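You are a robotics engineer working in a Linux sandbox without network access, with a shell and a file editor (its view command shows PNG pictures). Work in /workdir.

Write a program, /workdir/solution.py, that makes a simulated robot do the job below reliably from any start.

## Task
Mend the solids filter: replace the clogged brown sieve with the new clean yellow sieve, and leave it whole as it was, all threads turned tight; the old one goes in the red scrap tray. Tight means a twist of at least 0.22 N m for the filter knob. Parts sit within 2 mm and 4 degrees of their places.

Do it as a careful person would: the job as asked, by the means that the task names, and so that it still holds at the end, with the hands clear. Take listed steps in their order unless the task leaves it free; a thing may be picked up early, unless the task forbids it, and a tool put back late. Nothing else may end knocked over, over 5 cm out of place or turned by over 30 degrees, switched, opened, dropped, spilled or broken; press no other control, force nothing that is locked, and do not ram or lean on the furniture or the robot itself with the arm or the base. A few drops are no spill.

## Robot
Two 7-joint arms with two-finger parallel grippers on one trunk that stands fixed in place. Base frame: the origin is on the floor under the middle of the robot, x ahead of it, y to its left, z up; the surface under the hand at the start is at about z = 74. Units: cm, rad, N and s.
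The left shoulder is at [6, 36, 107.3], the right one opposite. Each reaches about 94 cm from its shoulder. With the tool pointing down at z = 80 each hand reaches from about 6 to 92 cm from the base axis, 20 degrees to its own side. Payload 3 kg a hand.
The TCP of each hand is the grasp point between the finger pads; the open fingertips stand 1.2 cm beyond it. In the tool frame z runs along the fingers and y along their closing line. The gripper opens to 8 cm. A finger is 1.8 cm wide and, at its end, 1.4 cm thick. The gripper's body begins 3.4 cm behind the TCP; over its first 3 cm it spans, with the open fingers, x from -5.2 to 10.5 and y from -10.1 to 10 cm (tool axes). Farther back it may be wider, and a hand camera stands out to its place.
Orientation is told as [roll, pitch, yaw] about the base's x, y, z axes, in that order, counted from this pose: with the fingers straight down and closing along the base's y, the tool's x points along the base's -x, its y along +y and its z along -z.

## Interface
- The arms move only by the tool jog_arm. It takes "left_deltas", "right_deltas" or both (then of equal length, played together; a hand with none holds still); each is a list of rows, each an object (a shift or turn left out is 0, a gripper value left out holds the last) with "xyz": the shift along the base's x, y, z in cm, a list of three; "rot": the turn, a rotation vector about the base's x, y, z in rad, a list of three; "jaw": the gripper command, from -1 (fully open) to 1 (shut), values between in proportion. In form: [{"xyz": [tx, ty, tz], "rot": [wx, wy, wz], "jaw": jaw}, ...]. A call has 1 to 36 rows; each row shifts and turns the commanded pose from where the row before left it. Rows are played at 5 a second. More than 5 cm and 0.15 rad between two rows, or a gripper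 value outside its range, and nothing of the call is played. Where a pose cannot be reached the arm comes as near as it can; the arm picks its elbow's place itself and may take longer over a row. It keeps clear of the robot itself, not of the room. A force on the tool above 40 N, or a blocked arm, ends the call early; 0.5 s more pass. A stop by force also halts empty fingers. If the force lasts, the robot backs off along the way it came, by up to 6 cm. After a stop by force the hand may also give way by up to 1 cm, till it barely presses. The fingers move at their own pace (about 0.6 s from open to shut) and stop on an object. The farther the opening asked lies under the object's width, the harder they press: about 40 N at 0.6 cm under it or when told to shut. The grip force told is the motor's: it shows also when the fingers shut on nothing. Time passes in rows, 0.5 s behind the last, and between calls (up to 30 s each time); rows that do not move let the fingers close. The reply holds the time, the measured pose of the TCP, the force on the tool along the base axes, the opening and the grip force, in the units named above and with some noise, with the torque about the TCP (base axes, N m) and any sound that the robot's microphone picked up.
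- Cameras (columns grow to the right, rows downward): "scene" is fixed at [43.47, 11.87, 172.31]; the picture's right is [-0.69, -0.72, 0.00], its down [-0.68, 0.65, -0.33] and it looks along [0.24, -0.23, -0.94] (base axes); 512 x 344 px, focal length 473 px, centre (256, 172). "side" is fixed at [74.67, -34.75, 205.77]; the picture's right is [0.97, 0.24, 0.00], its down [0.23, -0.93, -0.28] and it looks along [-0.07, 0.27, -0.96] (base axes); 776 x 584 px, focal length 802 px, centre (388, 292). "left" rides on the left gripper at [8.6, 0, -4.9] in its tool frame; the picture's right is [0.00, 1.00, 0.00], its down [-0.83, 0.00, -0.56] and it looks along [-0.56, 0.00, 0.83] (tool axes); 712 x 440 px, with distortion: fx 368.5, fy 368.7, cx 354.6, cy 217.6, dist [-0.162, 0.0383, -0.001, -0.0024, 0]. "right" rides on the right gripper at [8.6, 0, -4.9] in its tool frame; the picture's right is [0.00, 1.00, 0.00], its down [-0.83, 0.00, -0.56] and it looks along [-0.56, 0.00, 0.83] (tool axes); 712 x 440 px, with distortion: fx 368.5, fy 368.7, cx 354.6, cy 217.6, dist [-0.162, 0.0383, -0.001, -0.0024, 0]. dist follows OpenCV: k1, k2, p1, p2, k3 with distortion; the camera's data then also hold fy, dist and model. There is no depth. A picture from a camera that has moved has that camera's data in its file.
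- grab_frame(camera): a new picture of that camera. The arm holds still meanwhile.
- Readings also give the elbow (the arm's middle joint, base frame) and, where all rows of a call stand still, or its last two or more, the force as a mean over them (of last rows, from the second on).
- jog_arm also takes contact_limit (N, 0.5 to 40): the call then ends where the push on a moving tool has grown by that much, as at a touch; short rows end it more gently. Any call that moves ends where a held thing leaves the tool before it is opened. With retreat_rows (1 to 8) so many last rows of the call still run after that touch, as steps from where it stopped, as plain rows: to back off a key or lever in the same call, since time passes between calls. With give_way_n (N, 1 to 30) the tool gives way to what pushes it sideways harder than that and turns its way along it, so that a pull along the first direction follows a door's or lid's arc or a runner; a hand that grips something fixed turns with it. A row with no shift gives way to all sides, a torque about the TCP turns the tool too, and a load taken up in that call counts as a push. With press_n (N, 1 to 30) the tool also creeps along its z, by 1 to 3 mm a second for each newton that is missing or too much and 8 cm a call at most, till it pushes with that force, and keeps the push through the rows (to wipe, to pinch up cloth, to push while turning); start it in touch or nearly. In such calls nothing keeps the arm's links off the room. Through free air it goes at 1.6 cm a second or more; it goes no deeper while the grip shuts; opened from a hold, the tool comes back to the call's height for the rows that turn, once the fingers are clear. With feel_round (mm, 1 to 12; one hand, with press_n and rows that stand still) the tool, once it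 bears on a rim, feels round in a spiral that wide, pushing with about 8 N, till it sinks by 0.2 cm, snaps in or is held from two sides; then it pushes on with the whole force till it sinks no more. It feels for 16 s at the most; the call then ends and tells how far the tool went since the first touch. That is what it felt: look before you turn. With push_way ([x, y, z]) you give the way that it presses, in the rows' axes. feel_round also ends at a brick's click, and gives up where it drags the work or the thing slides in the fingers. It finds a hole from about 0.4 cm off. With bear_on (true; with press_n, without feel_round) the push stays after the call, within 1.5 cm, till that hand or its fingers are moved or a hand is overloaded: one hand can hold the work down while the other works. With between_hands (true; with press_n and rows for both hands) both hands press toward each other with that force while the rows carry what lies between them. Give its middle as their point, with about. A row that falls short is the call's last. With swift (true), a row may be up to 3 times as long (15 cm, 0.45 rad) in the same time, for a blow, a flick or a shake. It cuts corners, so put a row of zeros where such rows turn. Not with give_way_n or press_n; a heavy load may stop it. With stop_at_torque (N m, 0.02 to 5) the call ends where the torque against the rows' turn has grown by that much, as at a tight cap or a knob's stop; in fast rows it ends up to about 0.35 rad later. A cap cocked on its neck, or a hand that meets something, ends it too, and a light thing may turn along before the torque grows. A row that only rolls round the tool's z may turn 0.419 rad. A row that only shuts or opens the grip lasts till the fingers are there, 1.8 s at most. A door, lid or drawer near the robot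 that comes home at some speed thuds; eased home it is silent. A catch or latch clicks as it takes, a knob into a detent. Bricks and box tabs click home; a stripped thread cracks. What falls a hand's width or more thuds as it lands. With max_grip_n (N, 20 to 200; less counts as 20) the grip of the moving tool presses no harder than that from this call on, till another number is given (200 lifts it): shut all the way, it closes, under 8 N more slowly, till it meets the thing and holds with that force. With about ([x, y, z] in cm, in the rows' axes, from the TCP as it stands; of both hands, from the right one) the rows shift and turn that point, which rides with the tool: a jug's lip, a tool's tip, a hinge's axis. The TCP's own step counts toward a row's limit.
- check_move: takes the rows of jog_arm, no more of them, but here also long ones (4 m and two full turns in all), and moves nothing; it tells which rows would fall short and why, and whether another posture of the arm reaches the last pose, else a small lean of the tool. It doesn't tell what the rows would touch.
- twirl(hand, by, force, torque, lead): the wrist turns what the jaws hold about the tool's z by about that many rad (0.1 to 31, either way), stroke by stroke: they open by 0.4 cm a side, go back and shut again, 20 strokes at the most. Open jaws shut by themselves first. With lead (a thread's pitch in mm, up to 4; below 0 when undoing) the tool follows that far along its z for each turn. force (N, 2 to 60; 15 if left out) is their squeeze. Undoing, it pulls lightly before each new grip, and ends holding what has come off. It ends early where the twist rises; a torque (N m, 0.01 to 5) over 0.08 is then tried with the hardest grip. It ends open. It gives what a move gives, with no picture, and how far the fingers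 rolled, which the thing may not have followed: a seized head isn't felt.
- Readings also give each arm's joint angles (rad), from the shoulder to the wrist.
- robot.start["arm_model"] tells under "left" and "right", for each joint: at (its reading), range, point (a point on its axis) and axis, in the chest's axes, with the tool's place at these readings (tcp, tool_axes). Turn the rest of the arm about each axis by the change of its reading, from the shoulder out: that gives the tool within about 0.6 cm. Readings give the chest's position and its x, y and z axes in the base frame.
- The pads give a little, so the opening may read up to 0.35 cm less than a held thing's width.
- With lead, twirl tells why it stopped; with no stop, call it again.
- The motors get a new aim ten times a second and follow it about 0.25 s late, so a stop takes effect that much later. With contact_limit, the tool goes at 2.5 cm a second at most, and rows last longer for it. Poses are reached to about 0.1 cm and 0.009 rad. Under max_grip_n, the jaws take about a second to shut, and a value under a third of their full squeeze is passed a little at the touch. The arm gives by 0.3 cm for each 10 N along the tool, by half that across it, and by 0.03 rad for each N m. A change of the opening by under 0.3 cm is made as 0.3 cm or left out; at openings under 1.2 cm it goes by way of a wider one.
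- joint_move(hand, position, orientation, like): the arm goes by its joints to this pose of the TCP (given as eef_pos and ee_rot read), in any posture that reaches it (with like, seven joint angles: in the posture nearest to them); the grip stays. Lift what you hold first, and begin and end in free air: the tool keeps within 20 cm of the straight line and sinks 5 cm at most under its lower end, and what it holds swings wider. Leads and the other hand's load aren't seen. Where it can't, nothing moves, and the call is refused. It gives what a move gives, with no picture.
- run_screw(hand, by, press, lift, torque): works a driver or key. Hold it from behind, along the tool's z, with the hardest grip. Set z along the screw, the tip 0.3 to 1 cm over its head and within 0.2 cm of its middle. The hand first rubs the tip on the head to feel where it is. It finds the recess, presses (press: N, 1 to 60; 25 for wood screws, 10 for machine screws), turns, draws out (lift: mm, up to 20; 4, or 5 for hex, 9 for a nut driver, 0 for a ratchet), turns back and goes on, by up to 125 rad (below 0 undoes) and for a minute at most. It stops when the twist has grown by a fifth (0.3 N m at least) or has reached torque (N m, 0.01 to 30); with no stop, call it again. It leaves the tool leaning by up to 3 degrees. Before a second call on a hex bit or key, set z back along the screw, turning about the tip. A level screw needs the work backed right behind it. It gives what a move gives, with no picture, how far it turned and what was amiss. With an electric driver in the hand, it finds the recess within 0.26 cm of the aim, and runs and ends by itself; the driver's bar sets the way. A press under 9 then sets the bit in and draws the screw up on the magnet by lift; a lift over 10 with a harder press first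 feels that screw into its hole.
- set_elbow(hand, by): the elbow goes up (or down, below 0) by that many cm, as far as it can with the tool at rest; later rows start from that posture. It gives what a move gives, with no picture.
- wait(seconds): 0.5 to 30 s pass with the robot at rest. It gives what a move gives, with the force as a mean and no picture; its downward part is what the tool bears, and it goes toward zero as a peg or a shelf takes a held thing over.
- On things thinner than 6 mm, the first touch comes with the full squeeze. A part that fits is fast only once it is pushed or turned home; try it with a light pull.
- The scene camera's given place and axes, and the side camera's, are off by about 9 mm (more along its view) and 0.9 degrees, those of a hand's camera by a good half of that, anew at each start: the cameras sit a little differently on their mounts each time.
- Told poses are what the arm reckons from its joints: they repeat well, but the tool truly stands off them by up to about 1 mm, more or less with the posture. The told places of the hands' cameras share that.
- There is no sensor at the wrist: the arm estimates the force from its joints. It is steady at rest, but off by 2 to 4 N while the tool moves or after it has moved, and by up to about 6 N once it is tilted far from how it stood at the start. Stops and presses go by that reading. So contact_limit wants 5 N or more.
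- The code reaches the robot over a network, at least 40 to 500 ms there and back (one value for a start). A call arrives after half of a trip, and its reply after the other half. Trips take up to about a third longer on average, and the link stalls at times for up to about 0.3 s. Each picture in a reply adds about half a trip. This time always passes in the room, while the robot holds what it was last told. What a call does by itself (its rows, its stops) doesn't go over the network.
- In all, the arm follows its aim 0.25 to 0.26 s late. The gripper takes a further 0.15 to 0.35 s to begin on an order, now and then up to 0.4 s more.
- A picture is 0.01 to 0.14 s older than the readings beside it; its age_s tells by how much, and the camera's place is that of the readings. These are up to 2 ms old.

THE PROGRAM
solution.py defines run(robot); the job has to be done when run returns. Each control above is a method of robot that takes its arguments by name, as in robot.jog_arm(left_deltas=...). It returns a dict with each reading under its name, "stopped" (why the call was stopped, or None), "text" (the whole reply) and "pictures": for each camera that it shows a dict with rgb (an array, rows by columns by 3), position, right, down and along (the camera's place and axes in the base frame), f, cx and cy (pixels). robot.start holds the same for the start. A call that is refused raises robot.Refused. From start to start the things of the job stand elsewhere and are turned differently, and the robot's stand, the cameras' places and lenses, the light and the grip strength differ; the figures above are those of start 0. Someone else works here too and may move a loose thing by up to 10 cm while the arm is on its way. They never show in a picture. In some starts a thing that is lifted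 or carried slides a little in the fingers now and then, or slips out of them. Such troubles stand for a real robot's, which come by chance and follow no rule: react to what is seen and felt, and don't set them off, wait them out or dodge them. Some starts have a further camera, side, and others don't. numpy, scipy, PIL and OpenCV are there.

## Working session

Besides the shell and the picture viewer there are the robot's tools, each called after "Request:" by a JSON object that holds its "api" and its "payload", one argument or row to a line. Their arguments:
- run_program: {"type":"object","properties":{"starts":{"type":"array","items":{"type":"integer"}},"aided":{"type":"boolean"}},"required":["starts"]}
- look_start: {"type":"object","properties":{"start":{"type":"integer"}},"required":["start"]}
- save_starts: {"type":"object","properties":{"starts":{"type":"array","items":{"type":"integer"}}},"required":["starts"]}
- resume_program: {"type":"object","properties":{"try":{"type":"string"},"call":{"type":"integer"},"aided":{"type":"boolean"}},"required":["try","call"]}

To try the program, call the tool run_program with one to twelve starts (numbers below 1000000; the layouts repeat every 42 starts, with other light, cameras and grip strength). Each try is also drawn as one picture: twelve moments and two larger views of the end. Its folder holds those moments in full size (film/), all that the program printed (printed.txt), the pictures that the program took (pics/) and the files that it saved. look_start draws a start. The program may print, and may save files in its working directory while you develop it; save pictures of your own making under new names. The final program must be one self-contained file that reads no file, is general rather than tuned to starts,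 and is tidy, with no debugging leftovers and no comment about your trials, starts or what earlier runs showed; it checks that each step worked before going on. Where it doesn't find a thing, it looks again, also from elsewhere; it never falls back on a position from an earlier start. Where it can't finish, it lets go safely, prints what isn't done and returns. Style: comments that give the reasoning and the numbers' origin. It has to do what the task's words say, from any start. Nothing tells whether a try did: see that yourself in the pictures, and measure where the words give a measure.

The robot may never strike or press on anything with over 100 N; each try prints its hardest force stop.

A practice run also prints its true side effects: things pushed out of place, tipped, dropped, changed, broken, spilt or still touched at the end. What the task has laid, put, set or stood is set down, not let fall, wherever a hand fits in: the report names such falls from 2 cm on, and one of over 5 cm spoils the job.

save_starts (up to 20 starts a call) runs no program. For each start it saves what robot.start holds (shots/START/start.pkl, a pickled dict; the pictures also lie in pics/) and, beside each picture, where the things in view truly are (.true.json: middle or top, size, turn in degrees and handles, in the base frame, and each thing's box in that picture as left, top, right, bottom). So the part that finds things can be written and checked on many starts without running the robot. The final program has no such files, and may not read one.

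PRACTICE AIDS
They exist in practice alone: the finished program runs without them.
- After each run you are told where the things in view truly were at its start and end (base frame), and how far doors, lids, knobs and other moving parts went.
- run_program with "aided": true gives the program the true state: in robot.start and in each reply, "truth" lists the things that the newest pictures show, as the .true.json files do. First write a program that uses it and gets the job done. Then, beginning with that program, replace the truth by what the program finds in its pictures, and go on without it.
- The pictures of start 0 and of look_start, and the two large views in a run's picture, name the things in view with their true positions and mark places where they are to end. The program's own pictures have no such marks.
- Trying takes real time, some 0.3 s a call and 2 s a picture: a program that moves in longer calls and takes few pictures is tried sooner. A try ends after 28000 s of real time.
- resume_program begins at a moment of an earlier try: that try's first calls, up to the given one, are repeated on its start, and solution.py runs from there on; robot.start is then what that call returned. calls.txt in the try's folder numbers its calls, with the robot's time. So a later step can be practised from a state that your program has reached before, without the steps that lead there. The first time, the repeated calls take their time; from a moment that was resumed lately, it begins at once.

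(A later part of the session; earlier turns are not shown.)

View /workdir/v/a.png

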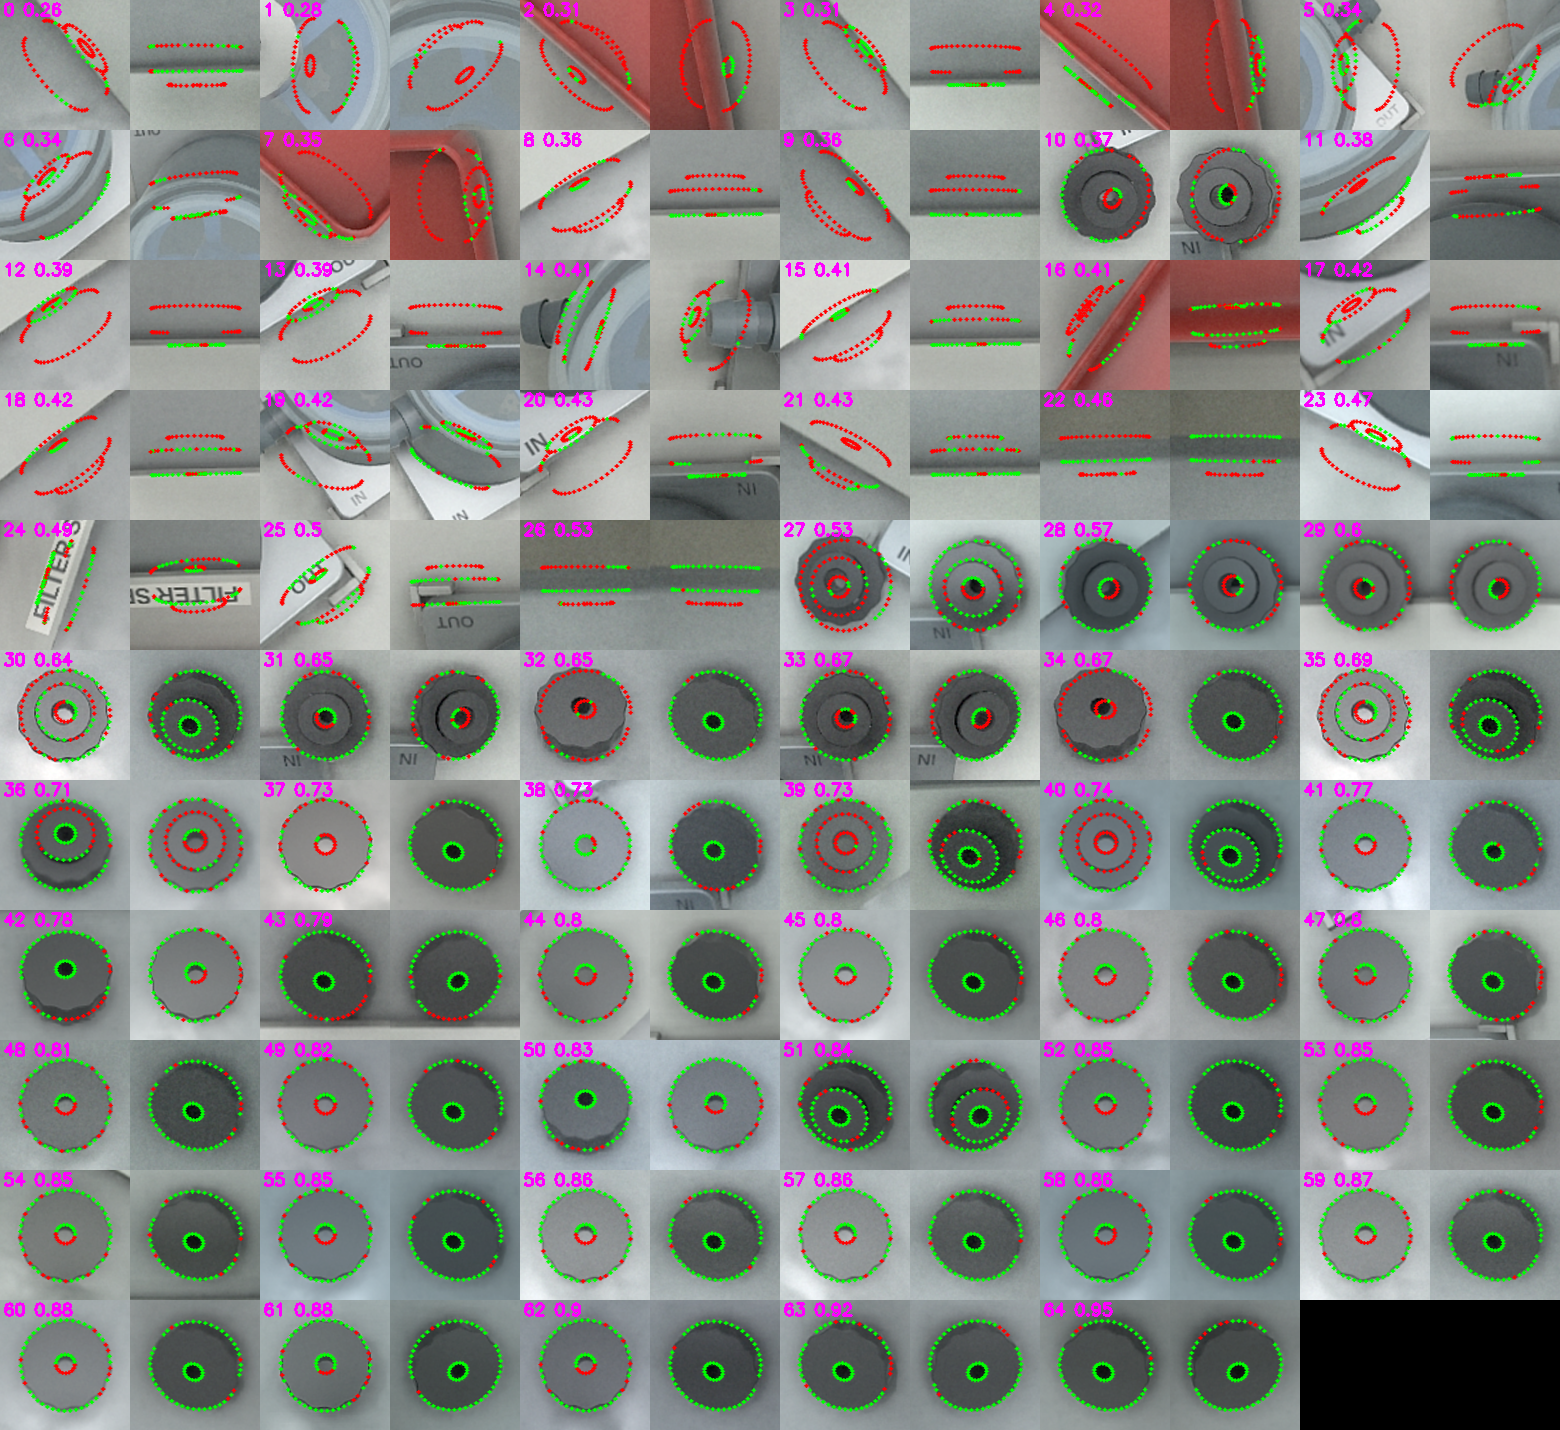

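Request:
{"api": "run_program", "payload": {
  "starts": [1060,1061,1062,1063,1064,1065,1066,1067,1068,1069,1070,1071]
}}

```text
start 1060: the program ran to its end; ended at 798 s after 407 calls; force stops 0; side effects: none; picture: runs/045_start1060/film.png
truly, at the start (base frame, cm): clean yellow sieve middle [79.9, 15.7, 77.4], turned 12.0 degrees; blue baffle middle [78.1, -6.5, 83.1], turned -90.0 degrees; clear filter lid middle [78.1, -6.5, 84.5], turned -90.0 degrees; filter knob middle [78.1, -6.5, 87.0], turned -90.0 degrees; clogged brown sieve middle [78.1, -6.5, 79.8], turned -90.0 degrees; filter scrap top [75.6, -30.0, 75.4], turned -90.0 degrees; red scrap tray middle [75.6, -30.0, 76.5], turned -90.0 degrees
truly, at the end (base frame, cm): clean yellow sieve middle [78.1, -6.5, 79.8], turned -18.0 degrees; blue baffle middle [78.1, -6.5, 83.1], turned -90.0 degrees; clear filter lid middle [78.1, -6.5, 84.5], turned -91.0 degrees; filter knob middle [78.1, -6.5, 87.0], turned 90.0 degrees; clogged brown sieve middle [75.7, -30.1, 77.8], turned -107.0 degrees; filter scrap top [75.6, -30.0, 75.4], turned -90.0 degrees
The filter is mended.

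start 1061: the program ran to its end; ended at 766 s after 430 calls; force stops 0; side effects: none; picture: runs/045_start1061/film.png
truly, at the start (base frame, cm): clean yellow sieve middle [55.7, 6.9, 77.4], turned 103.0 degrees; blue baffle middle [68.1, -6.5, 83.1], turned -90.0 degrees; clear filter lid middle [68.1, -6.5, 84.5], turned -90.0 degrees; filter knob middle [68.1, -6.5, 87.0], turned -90.0 degrees; clogged brown sieve middle [68.1, -6.5, 79.8], turned -90.0 degrees; filter scrap top [65.6, -30.0, 75.4], turned -90.0 degrees; red scrap tray middle [65.6, -30.0, 76.5], turned -90.0 degrees; solids filter bowl middle [68.1, -6.5, 81.2], turned -90.0 degrees; work board middle [71.1, -6.5, 74.8], turned -90.0 degrees
truly, at the end (base frame, cm): clean yellow sieve middle [68.1, -6.5, 79.8], turned 78.0 degrees; blue baffle middle [68.1, -6.5, 83.1], turned -86.0 degrees; clear filter lid middle [68.1, -6.5, 84.5], turned -93.0 degrees; filter knob middle [68.1, -6.5, 87.0], turned -106.0 degrees; clogged brown sieve middle [65.7, -30.0, 77.8], turned -124.0 degrees; filter scrap top [65.6, -30.0, 75.4], turned -90.0 degrees
The filter is mended.

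start 1062: the program ran to its end; ended at 760 s after 424 calls; force stops 0; side effects: none; picture: runs/045_start1062/film.png
truly, at the start (base frame, cm): clean yellow sieve middle [65.1, 18.7, 77.4], turned 99.0 degrees; blue baffle middle [63.1, -6.5, 83.1], turned -90.0 degrees; clear filter lid middle [63.1, -6.5, 84.5], turned -90.0 degrees; filter knob middle [63.1, -6.5, 87.0], turned -90.0 degrees; clogged brown sieve middle [63.1, -6.5, 79.8], turned -90.0 degrees; filter scrap top [60.6, -30.0, 75.4], turned -90.0 degrees; red scrap tray middle [60.6, -30.0, 76.5], turned -90.0 degrees; solids filter bowl middle [63.1, -6.5, 81.2], turned -90.0 degrees; work board middle [66.1, -6.5, 74.8], turned -90.0 degrees
truly, at the end (base frame, cm): clean yellow sieve middle [63.1, -6.5, 79.8], turned 88.0 degrees; blue baffle middle [63.1, -6.5, 83.1], turned -91.0 degrees; clear filter lid middle [63.1, -6.5, 84.5], turned -89.0 degrees; filter knob middle [63.1, -6.5, 87.0], turned -31.0 degrees; clogged brown sieve middle [60.6, -30.0, 77.8], turned -127.0 degrees; filter scrap top [60.6, -30.0, 75.4], turned -90.0 degrees
Setback: the knob has slipped out of the fingers.
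The filter is mended.

start 1063: the program ran to its end; ended at 875 s after 438 calls; force stops 0; side effects: none; picture: runs/045_start1063/film.png
truly, at the start (base frame, cm): clean yellow sieve middle [68.9, 29.5, 77.4], turned -17.0 degrees; blue baffle middle [68.1, -1.5, 83.1], turned -90.0 degrees; clear filter lid middle [68.1, -1.5, 84.5], turned -90.0 degrees; filter knob middle [68.1, -1.5, 87.0], turned -90.0 degrees; clogged brown sieve middle [68.1, -1.5, 79.8], turned -90.0 degrees; filter scrap top [65.6, -25.0, 75.4], turned -90.0 degrees; red scrap tray middle [65.6, -25.0, 76.5], turned -90.0 degrees; solids filter bowl middle [68.1, -1.5, 81.2], turned -90.0 degrees; work board middle [71.1, -1.5, 74.8], turned -90.0 degrees
truly, at the end (base frame, cm): clean yellow sieve middle [68.1, -1.5, 79.8], turned -39.0 degrees; blue baffle middle [68.1, -1.5, 83.1], turned -89.0 degrees; clear filter lid middle [68.1, -1.5, 84.5], turned -90.0 degrees; filter knob middle [68.1, -1.5, 87.0], turned -29.0 degrees; clogged brown sieve middle [65.7, -25.0, 77.8], turned -109.0 degrees; filter scrap top [65.6, -25.0, 75.4], turned -90.0 degrees
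The filter is mended.

start 1064: the program ran to its end; ended at 748 s after 388 calls; force stops 0; side effects: none; picture: runs/045_start1064/film.png
truly, at the start (base frame, cm): clean yellow sieve middle [66.9, 19.0, 77.4], turned -11.0 degrees; blue baffle middle [78.1, -1.5, 83.1], turned -90.0 degrees; clear filter lid middle [78.1, -1.5, 84.5], turned -90.0 degrees; filter knob middle [78.1, -1.5, 87.0], turned -90.0 degrees; clogged brown sieve middle [78.1, -1.5, 79.8], turned -90.0 degrees; filter scrap top [75.6, -25.0, 75.4], turned -90.0 degrees; red scrap tray middle [75.6, -25.0, 76.5], turned -90.0 degrees
truly, at the end (base frame, cm): clean yellow sieve middle [78.1, -1.6, 79.8], turned -24.0 degrees; blue baffle middle [78.1, -1.5, 83.1], turned -92.0 degrees; clear filter lid middle [78.1, -1.5, 84.5], turned -91.0 degrees; filter knob middle [78.1, -1.5, 87.0], turned 102.0 degrees; clogged brown sieve middle [75.6, -25.0, 77.8], turned -107.0 degrees; filter scrap top [75.6, -25.0, 75.4], turned -90.0 degrees
The filter is mended.

start 1065: the program ran to its end; ended at 764 s after 391 calls; force stops 0; side effects: none; picture: runs/045_start1065/film.png
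truly, at the start (base frame, cm): clean yellow sieve middle [72.7, 12.1, 77.4], turned -26.0 degrees; blue baffle middle [78.1, -6.5, 83.1], turned -90.0 degrees; clear filter lid middle [78.1, -6.5, 84.5], turned -90.0 degrees; filter knob middle [78.1, -6.5, 87.0], turned -90.0 degrees; clogged brown sieve middle [78.1, -6.5, 79.8], turned -90.0 degrees; filter scrap top [75.6, -30.0, 75.4], turned -90.0 degrees; red scrap tray middle [75.6, -30.0, 76.5], turned -90.0 degrees
truly, at the end (base frame, cm): clean yellow sieve middle [78.1, -6.5, 79.8], turned -58.0 degrees; blue baffle middle [78.2, -6.5, 83.1], turned -91.0 degrees; clear filter lid middle [78.1, -6.5, 84.5], turned -91.0 degrees; filter knob middle [78.1, -6.5, 87.0], turned 81.0 degrees; clogged brown sieve middle [75.6, -30.1, 77.8], turned -108.0 degrees; filter scrap top [75.6, -30.0, 75.4], turned -90.0 degrees
The filter is mended.

start 1066: the program ran to its end; ended at 1079 s after 618 calls; force stops 0; side effects: none; picture: runs/045_start1066/film.png
truly, at the start (base frame, cm): clean yellow sieve middle [62.1, 11.6, 77.4], turned 36.0 degrees; blue baffle middle [68.1, -6.5, 83.1], turned -90.0 degrees; clear filter lid middle [68.1, -6.5, 84.5], turned -90.0 degrees; filter knob middle [68.1, -6.5, 87.0], turned -90.0 degrees; clogged brown sieve middle [68.1, -6.5, 79.8], turned -90.0 degrees; filter scrap top [65.6, -30.0, 75.4], turned -90.0 degrees; red scrap tray middle [65.6, -30.0, 76.5], turned -90.0 degrees; solids filter bowl middle [68.1, -6.5, 81.2], turned -90.0 degrees
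truly, at the end (base frame, cm): clean yellow sieve middle [68.2, -6.5, 79.8], turned 32.0 degrees; blue baffle middle [68.1, -6.5, 83.1], turned -91.0 degrees; clear filter lid middle [68.1, -6.5, 84.5], turned -99.0 degrees; filter knob middle [68.1, -6.5, 87.0], turned -132.0 degrees; clogged brown sieve middle [65.6, -30.1, 77.8], turned -125.0 degrees; filter scrap top [65.6, -30.0, 75.4], turned -90.0 degrees
Setback: the yellow sieve has slipped out of the fingers.
Setback: the lid has slipped out of the fingers.
Setback: the lid has slipped out of the fingers.
Setback: the lid has slipped out of the fingers.
Setback: the knob has slipped out of the fingers.
The filter is mended.

start 1067: the program ran to its end; ended at 859 s after 526 calls; force stops 0; side effects: none; picture: runs/045_start1067/film.png
truly, at the start (base frame, cm): clean yellow sieve middle [67.4, 20.2, 77.4], turned 141.0 degrees; blue baffle middle [68.1, -11.5, 83.1], turned -90.0 degrees; clear filter lid middle [68.1, -11.5, 84.5], turned -90.0 degrees; filter knob middle [68.1, -11.5, 87.0], turned -90.0 degrees; clogged brown sieve middle [68.1, -11.5, 79.8], turned -90.0 degrees; filter scrap top [65.6, -35.0, 75.4], turned -90.0 degrees; red scrap tray middle [65.6, -35.0, 76.5], turned -90.0 degrees; solids filter bowl middle [68.1, -11.5, 81.2], turned -90.0 degrees
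truly, at the end (base frame, cm): clean yellow sieve middle [68.1, -11.6, 79.8], turned 117.0 degrees; blue baffle middle [68.1, -11.5, 83.1], turned -90.0 degrees; clear filter lid middle [68.1, -11.5, 84.5], turned 63.0 degrees; filter knob middle [68.1, -11.5, 87.0], turned -43.0 degrees; clogged brown sieve middle [65.7, -35.1, 77.8], turned -129.0 degrees; filter scrap top [65.6, -35.0, 75.4], turned -90.0 degrees
Setback: the lid has slipped out of the fingers.
The filter is mended.

start 1068: the program ran to its end; ended at 826 s after 451 calls; force stops 0; side effects: none; picture: runs/045_start1068/film.png
truly, at the start (base frame, cm): clean yellow sieve middle [84.1, 24.4, 77.4], turned -73.0 degrees; blue baffle middle [78.1, -1.5, 83.1], turned -90.0 degrees; clear filter lid middle [78.1, -1.5, 84.5], turned -90.0 degrees; filter knob middle [78.1, -1.5, 87.0], turned -90.0 degrees; clogged brown sieve middle [78.1, -1.5, 79.8], turned -90.0 degrees; filter scrap top [75.6, -25.0, 75.4], turned -90.0 degrees; red scrap tray middle [75.6, -25.0, 76.5], turned -90.0 degrees
truly, at the end (base frame, cm): clean yellow sieve middle [78.1, -1.6, 79.8], turned -93.0 degrees; blue baffle middle [78.1, -1.5, 83.1], turned -91.0 degrees; clear filter lid middle [78.1, -1.5, 84.5], turned -45.0 degrees; filter knob middle [78.1, -1.5, 87.0], turned 98.0 degrees; clogged brown sieve middle [75.6, -25.0, 77.8], turned -111.0 degrees; filter scrap top [75.6, -25.0, 75.4], turned -90.0 degrees
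Setback: the lid has slipped out of the fingers.
The filter is mended.

start 1069: the program ran to its end; ended at 847 s after 376 calls; force stops 0; side effects: none; picture: runs/045_start1069/film.png
truly, at the start (base frame, cm): clean yellow sieve middle [77.3, 30.7, 77.4], turned -38.0 degrees; blue baffle middle [78.1, -1.5, 83.1], turned -90.0 degrees; clear filter lid middle [78.1, -1.5, 84.5], turned -90.0 degrees; filter knob middle [78.1, -1.5, 87.0], turned -90.0 degrees; clogged brown sieve middle [78.1, -1.5, 79.8], turned -90.0 degrees; filter scrap top [75.6, -25.0, 75.4], turned -90.0 degrees; red scrap tray middle [75.6, -25.0, 76.5], turned -90.0 degrees
truly, at the end (base frame, cm): clean yellow sieve middle [78.1, -1.6, 79.8], turned -63.0 degrees; blue baffle middle [78.1, -1.6, 83.1], turned -90.0 degrees; clear filter lid middle [78.1, -1.5, 84.5], turned -87.0 degrees; filter knob middle [78.1, -1.5, 87.0], turned -179.0 degrees; clogged brown sieve middle [75.6, -25.0, 77.8], turned -106.0 degrees; filter scrap top [75.6, -25.0, 75.4], turned -90.0 degrees
The filter is mended.

start 1070: the program ran to its end; ended at 766 s after 420 calls; force stops 0; side effects: none; picture: runs/045_start1070/film.png
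truly, at the start (base frame, cm): clean yellow sieve middle [51.2, 23.7, 77.4], turned -153.0 degrees; blue baffle middle [63.1, 3.5, 83.1], turned -90.0 degrees; clear filter lid middle [63.1, 3.5, 84.5], turned -90.0 degrees; filter knob middle [63.1, 3.5, 87.0], turned -90.0 degrees; clogged brown sieve middle [63.1, 3.5, 79.8], turned -90.0 degrees; filter scrap top [60.6, -20.0, 75.4], turned -90.0 degrees; red scrap tray middle [60.6, -20.0, 76.5], turned -90.0 degrees; solids filter bowl middle [63.1, 3.5, 81.2], turned -90.0 degrees; work board middle [66.1, 3.5, 74.8], turned -90.0 degrees
truly, at the end (base frame, cm): clean yellow sieve middle [63.1, 3.5, 79.8], turned -175.0 degrees; blue baffle middle [63.1, 3.5, 83.1], turned -90.0 degrees; clear filter lid middle [63.1, 3.5, 84.5], turned -106.0 degrees; filter knob middle [63.1, 3.5, 87.0], turned 60.0 degrees; clogged brown sieve middle [60.6, -20.1, 77.8], turned -124.0 degrees; filter scrap top [60.6, -20.0, 75.4], turned -90.0 degrees
The filter is mended.

start 1071: the program ran to its end; ended at 852 s after 404 calls; force stops 0; side effects: none; picture: runs/045_start1071/film.png
truly, at the start (base frame, cm): clean yellow sieve middle [68.1, 12.8, 77.4], turned -112.0 degrees; blue baffle middle [68.1, -11.5, 83.1], turned -90.0 degrees; clear filter lid middle [68.1, -11.5, 84.5], turned -90.0 degrees; filter knob middle [68.1, -11.5, 87.0], turned -90.0 degrees; clogged brown sieve middle [68.1, -11.5, 79.8], turned -90.0 degrees; filter scrap top [65.6, -35.0, 75.4], turned -90.0 degrees; red scrap tray middle [65.6, -35.0, 76.5], turned -90.0 degrees; solids filter bowl middle [68.1, -11.5, 81.2], turned -90.0 degrees; work board middle [71.1, -11.5, 74.8], turned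 -90.0 degrees
truly, at the end (base frame, cm): clean yellow sieve middle [68.1, -11.5, 79.8], turned -133.0 degrees; blue baffle middle [68.1, -11.5, 83.1], turned -90.0 degrees; clear filter lid middle [68.1, -11.5, 84.5], turned -85.0 degrees; filter knob middle [68.1, -11.5, 87.0], turned -42.0 degrees; clogged brown sieve middle [65.8, -35.0, 77.8], turned -126.0 degrees; filter scrap top [65.6, -35.0, 75.4], turned -90.0 degrees
The filter is mended.
```

```bash
cd /workdir && md5sum solution.py solution_v8.py runs/045_start1066/solution.py && grep -cE "_Spy|pickle|truth|practice" solution.py; python3 - <<'E'
import cv2, numpy as np
ims=[]
for s in range(1060,1072):
    im=cv2.imread(f'runs/045_start{s}/film.png')[600:,:640]; im=cv2.resize(im,(512,320),interpolation=cv2.INTER_AREA)
    cv2.putText(im,str(s),(20,25),0,.8,(255,0,255),2); ims.append(im)
cv2.imwrite('v/end.png',np.vstack([np.hstack(ims[i:i+3]) for i in range(0,12,3)]))
E
```

```text
88fee6ceb8c5e3b5604175454af03bd0  solution.py
88fee6ceb8c5e3b5604175454af03bd0  solution_v8.py
88fee6ceb8c5e3b5604175454af03bd0  runs/045_start1066/solution.py
0
```

View /workdir/v/end.png

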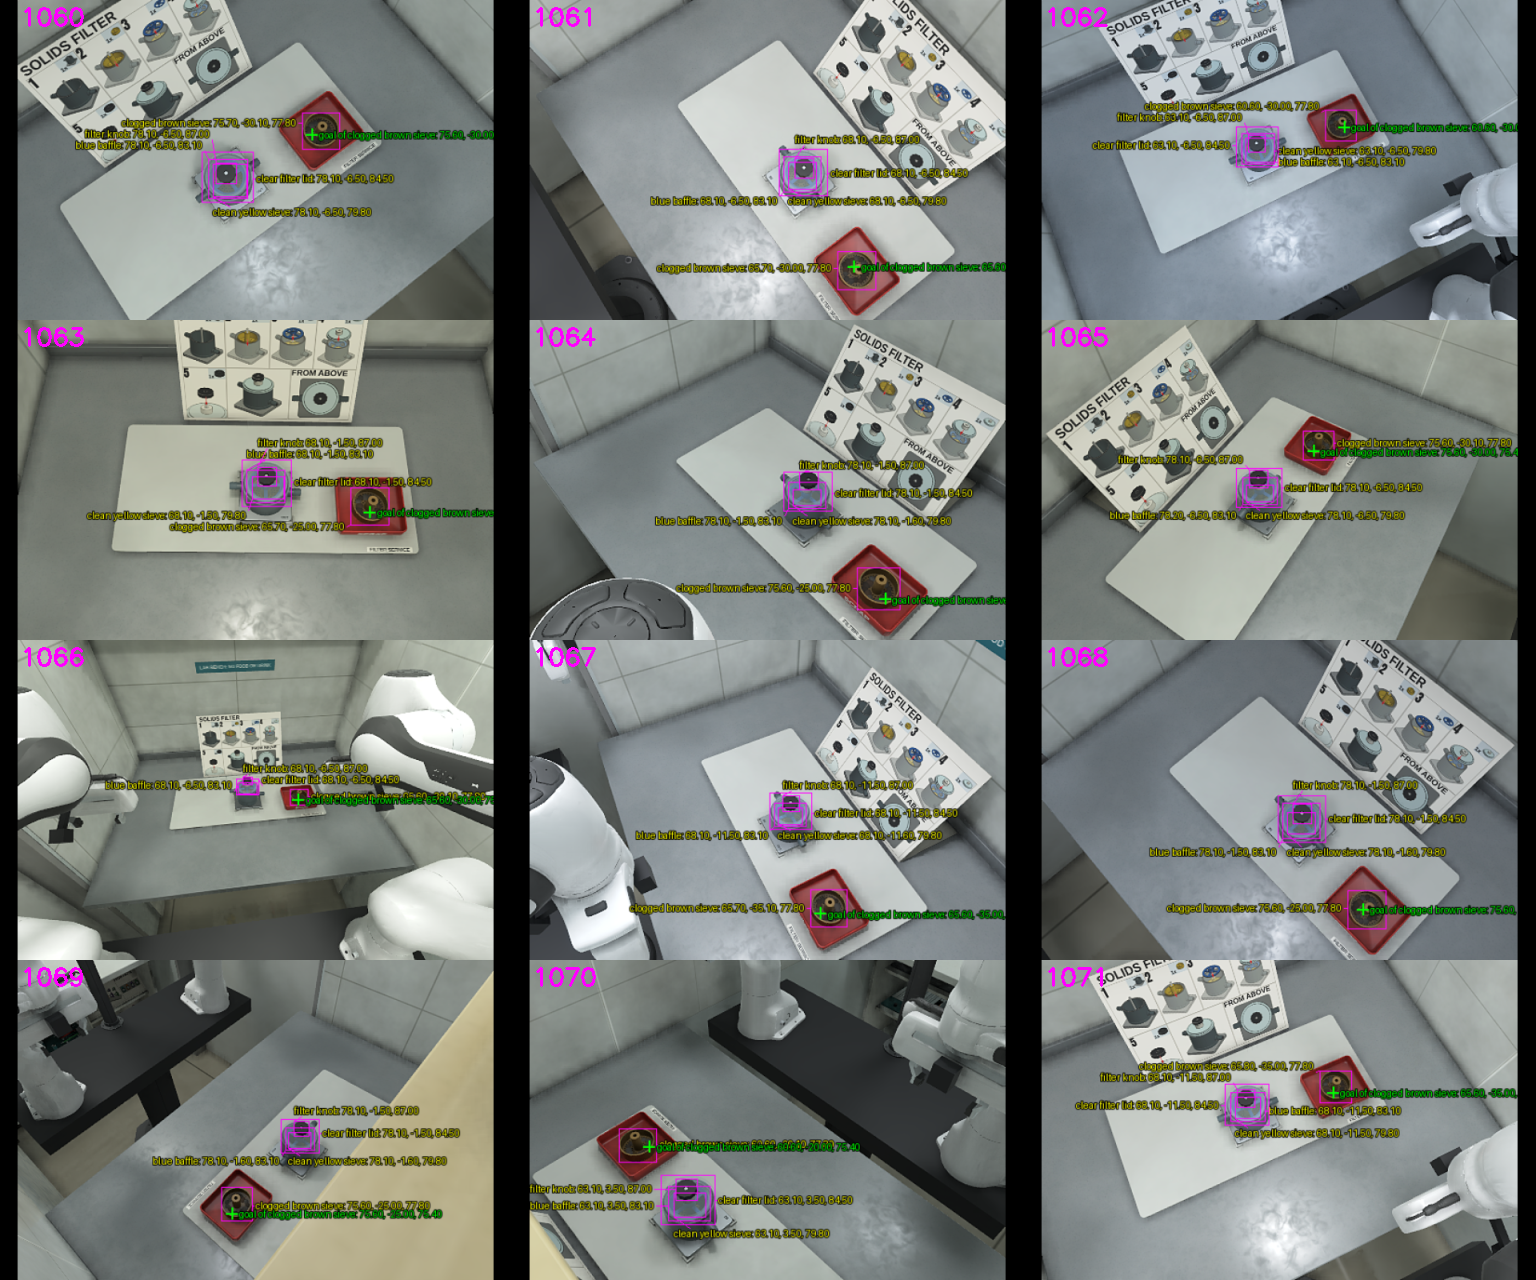

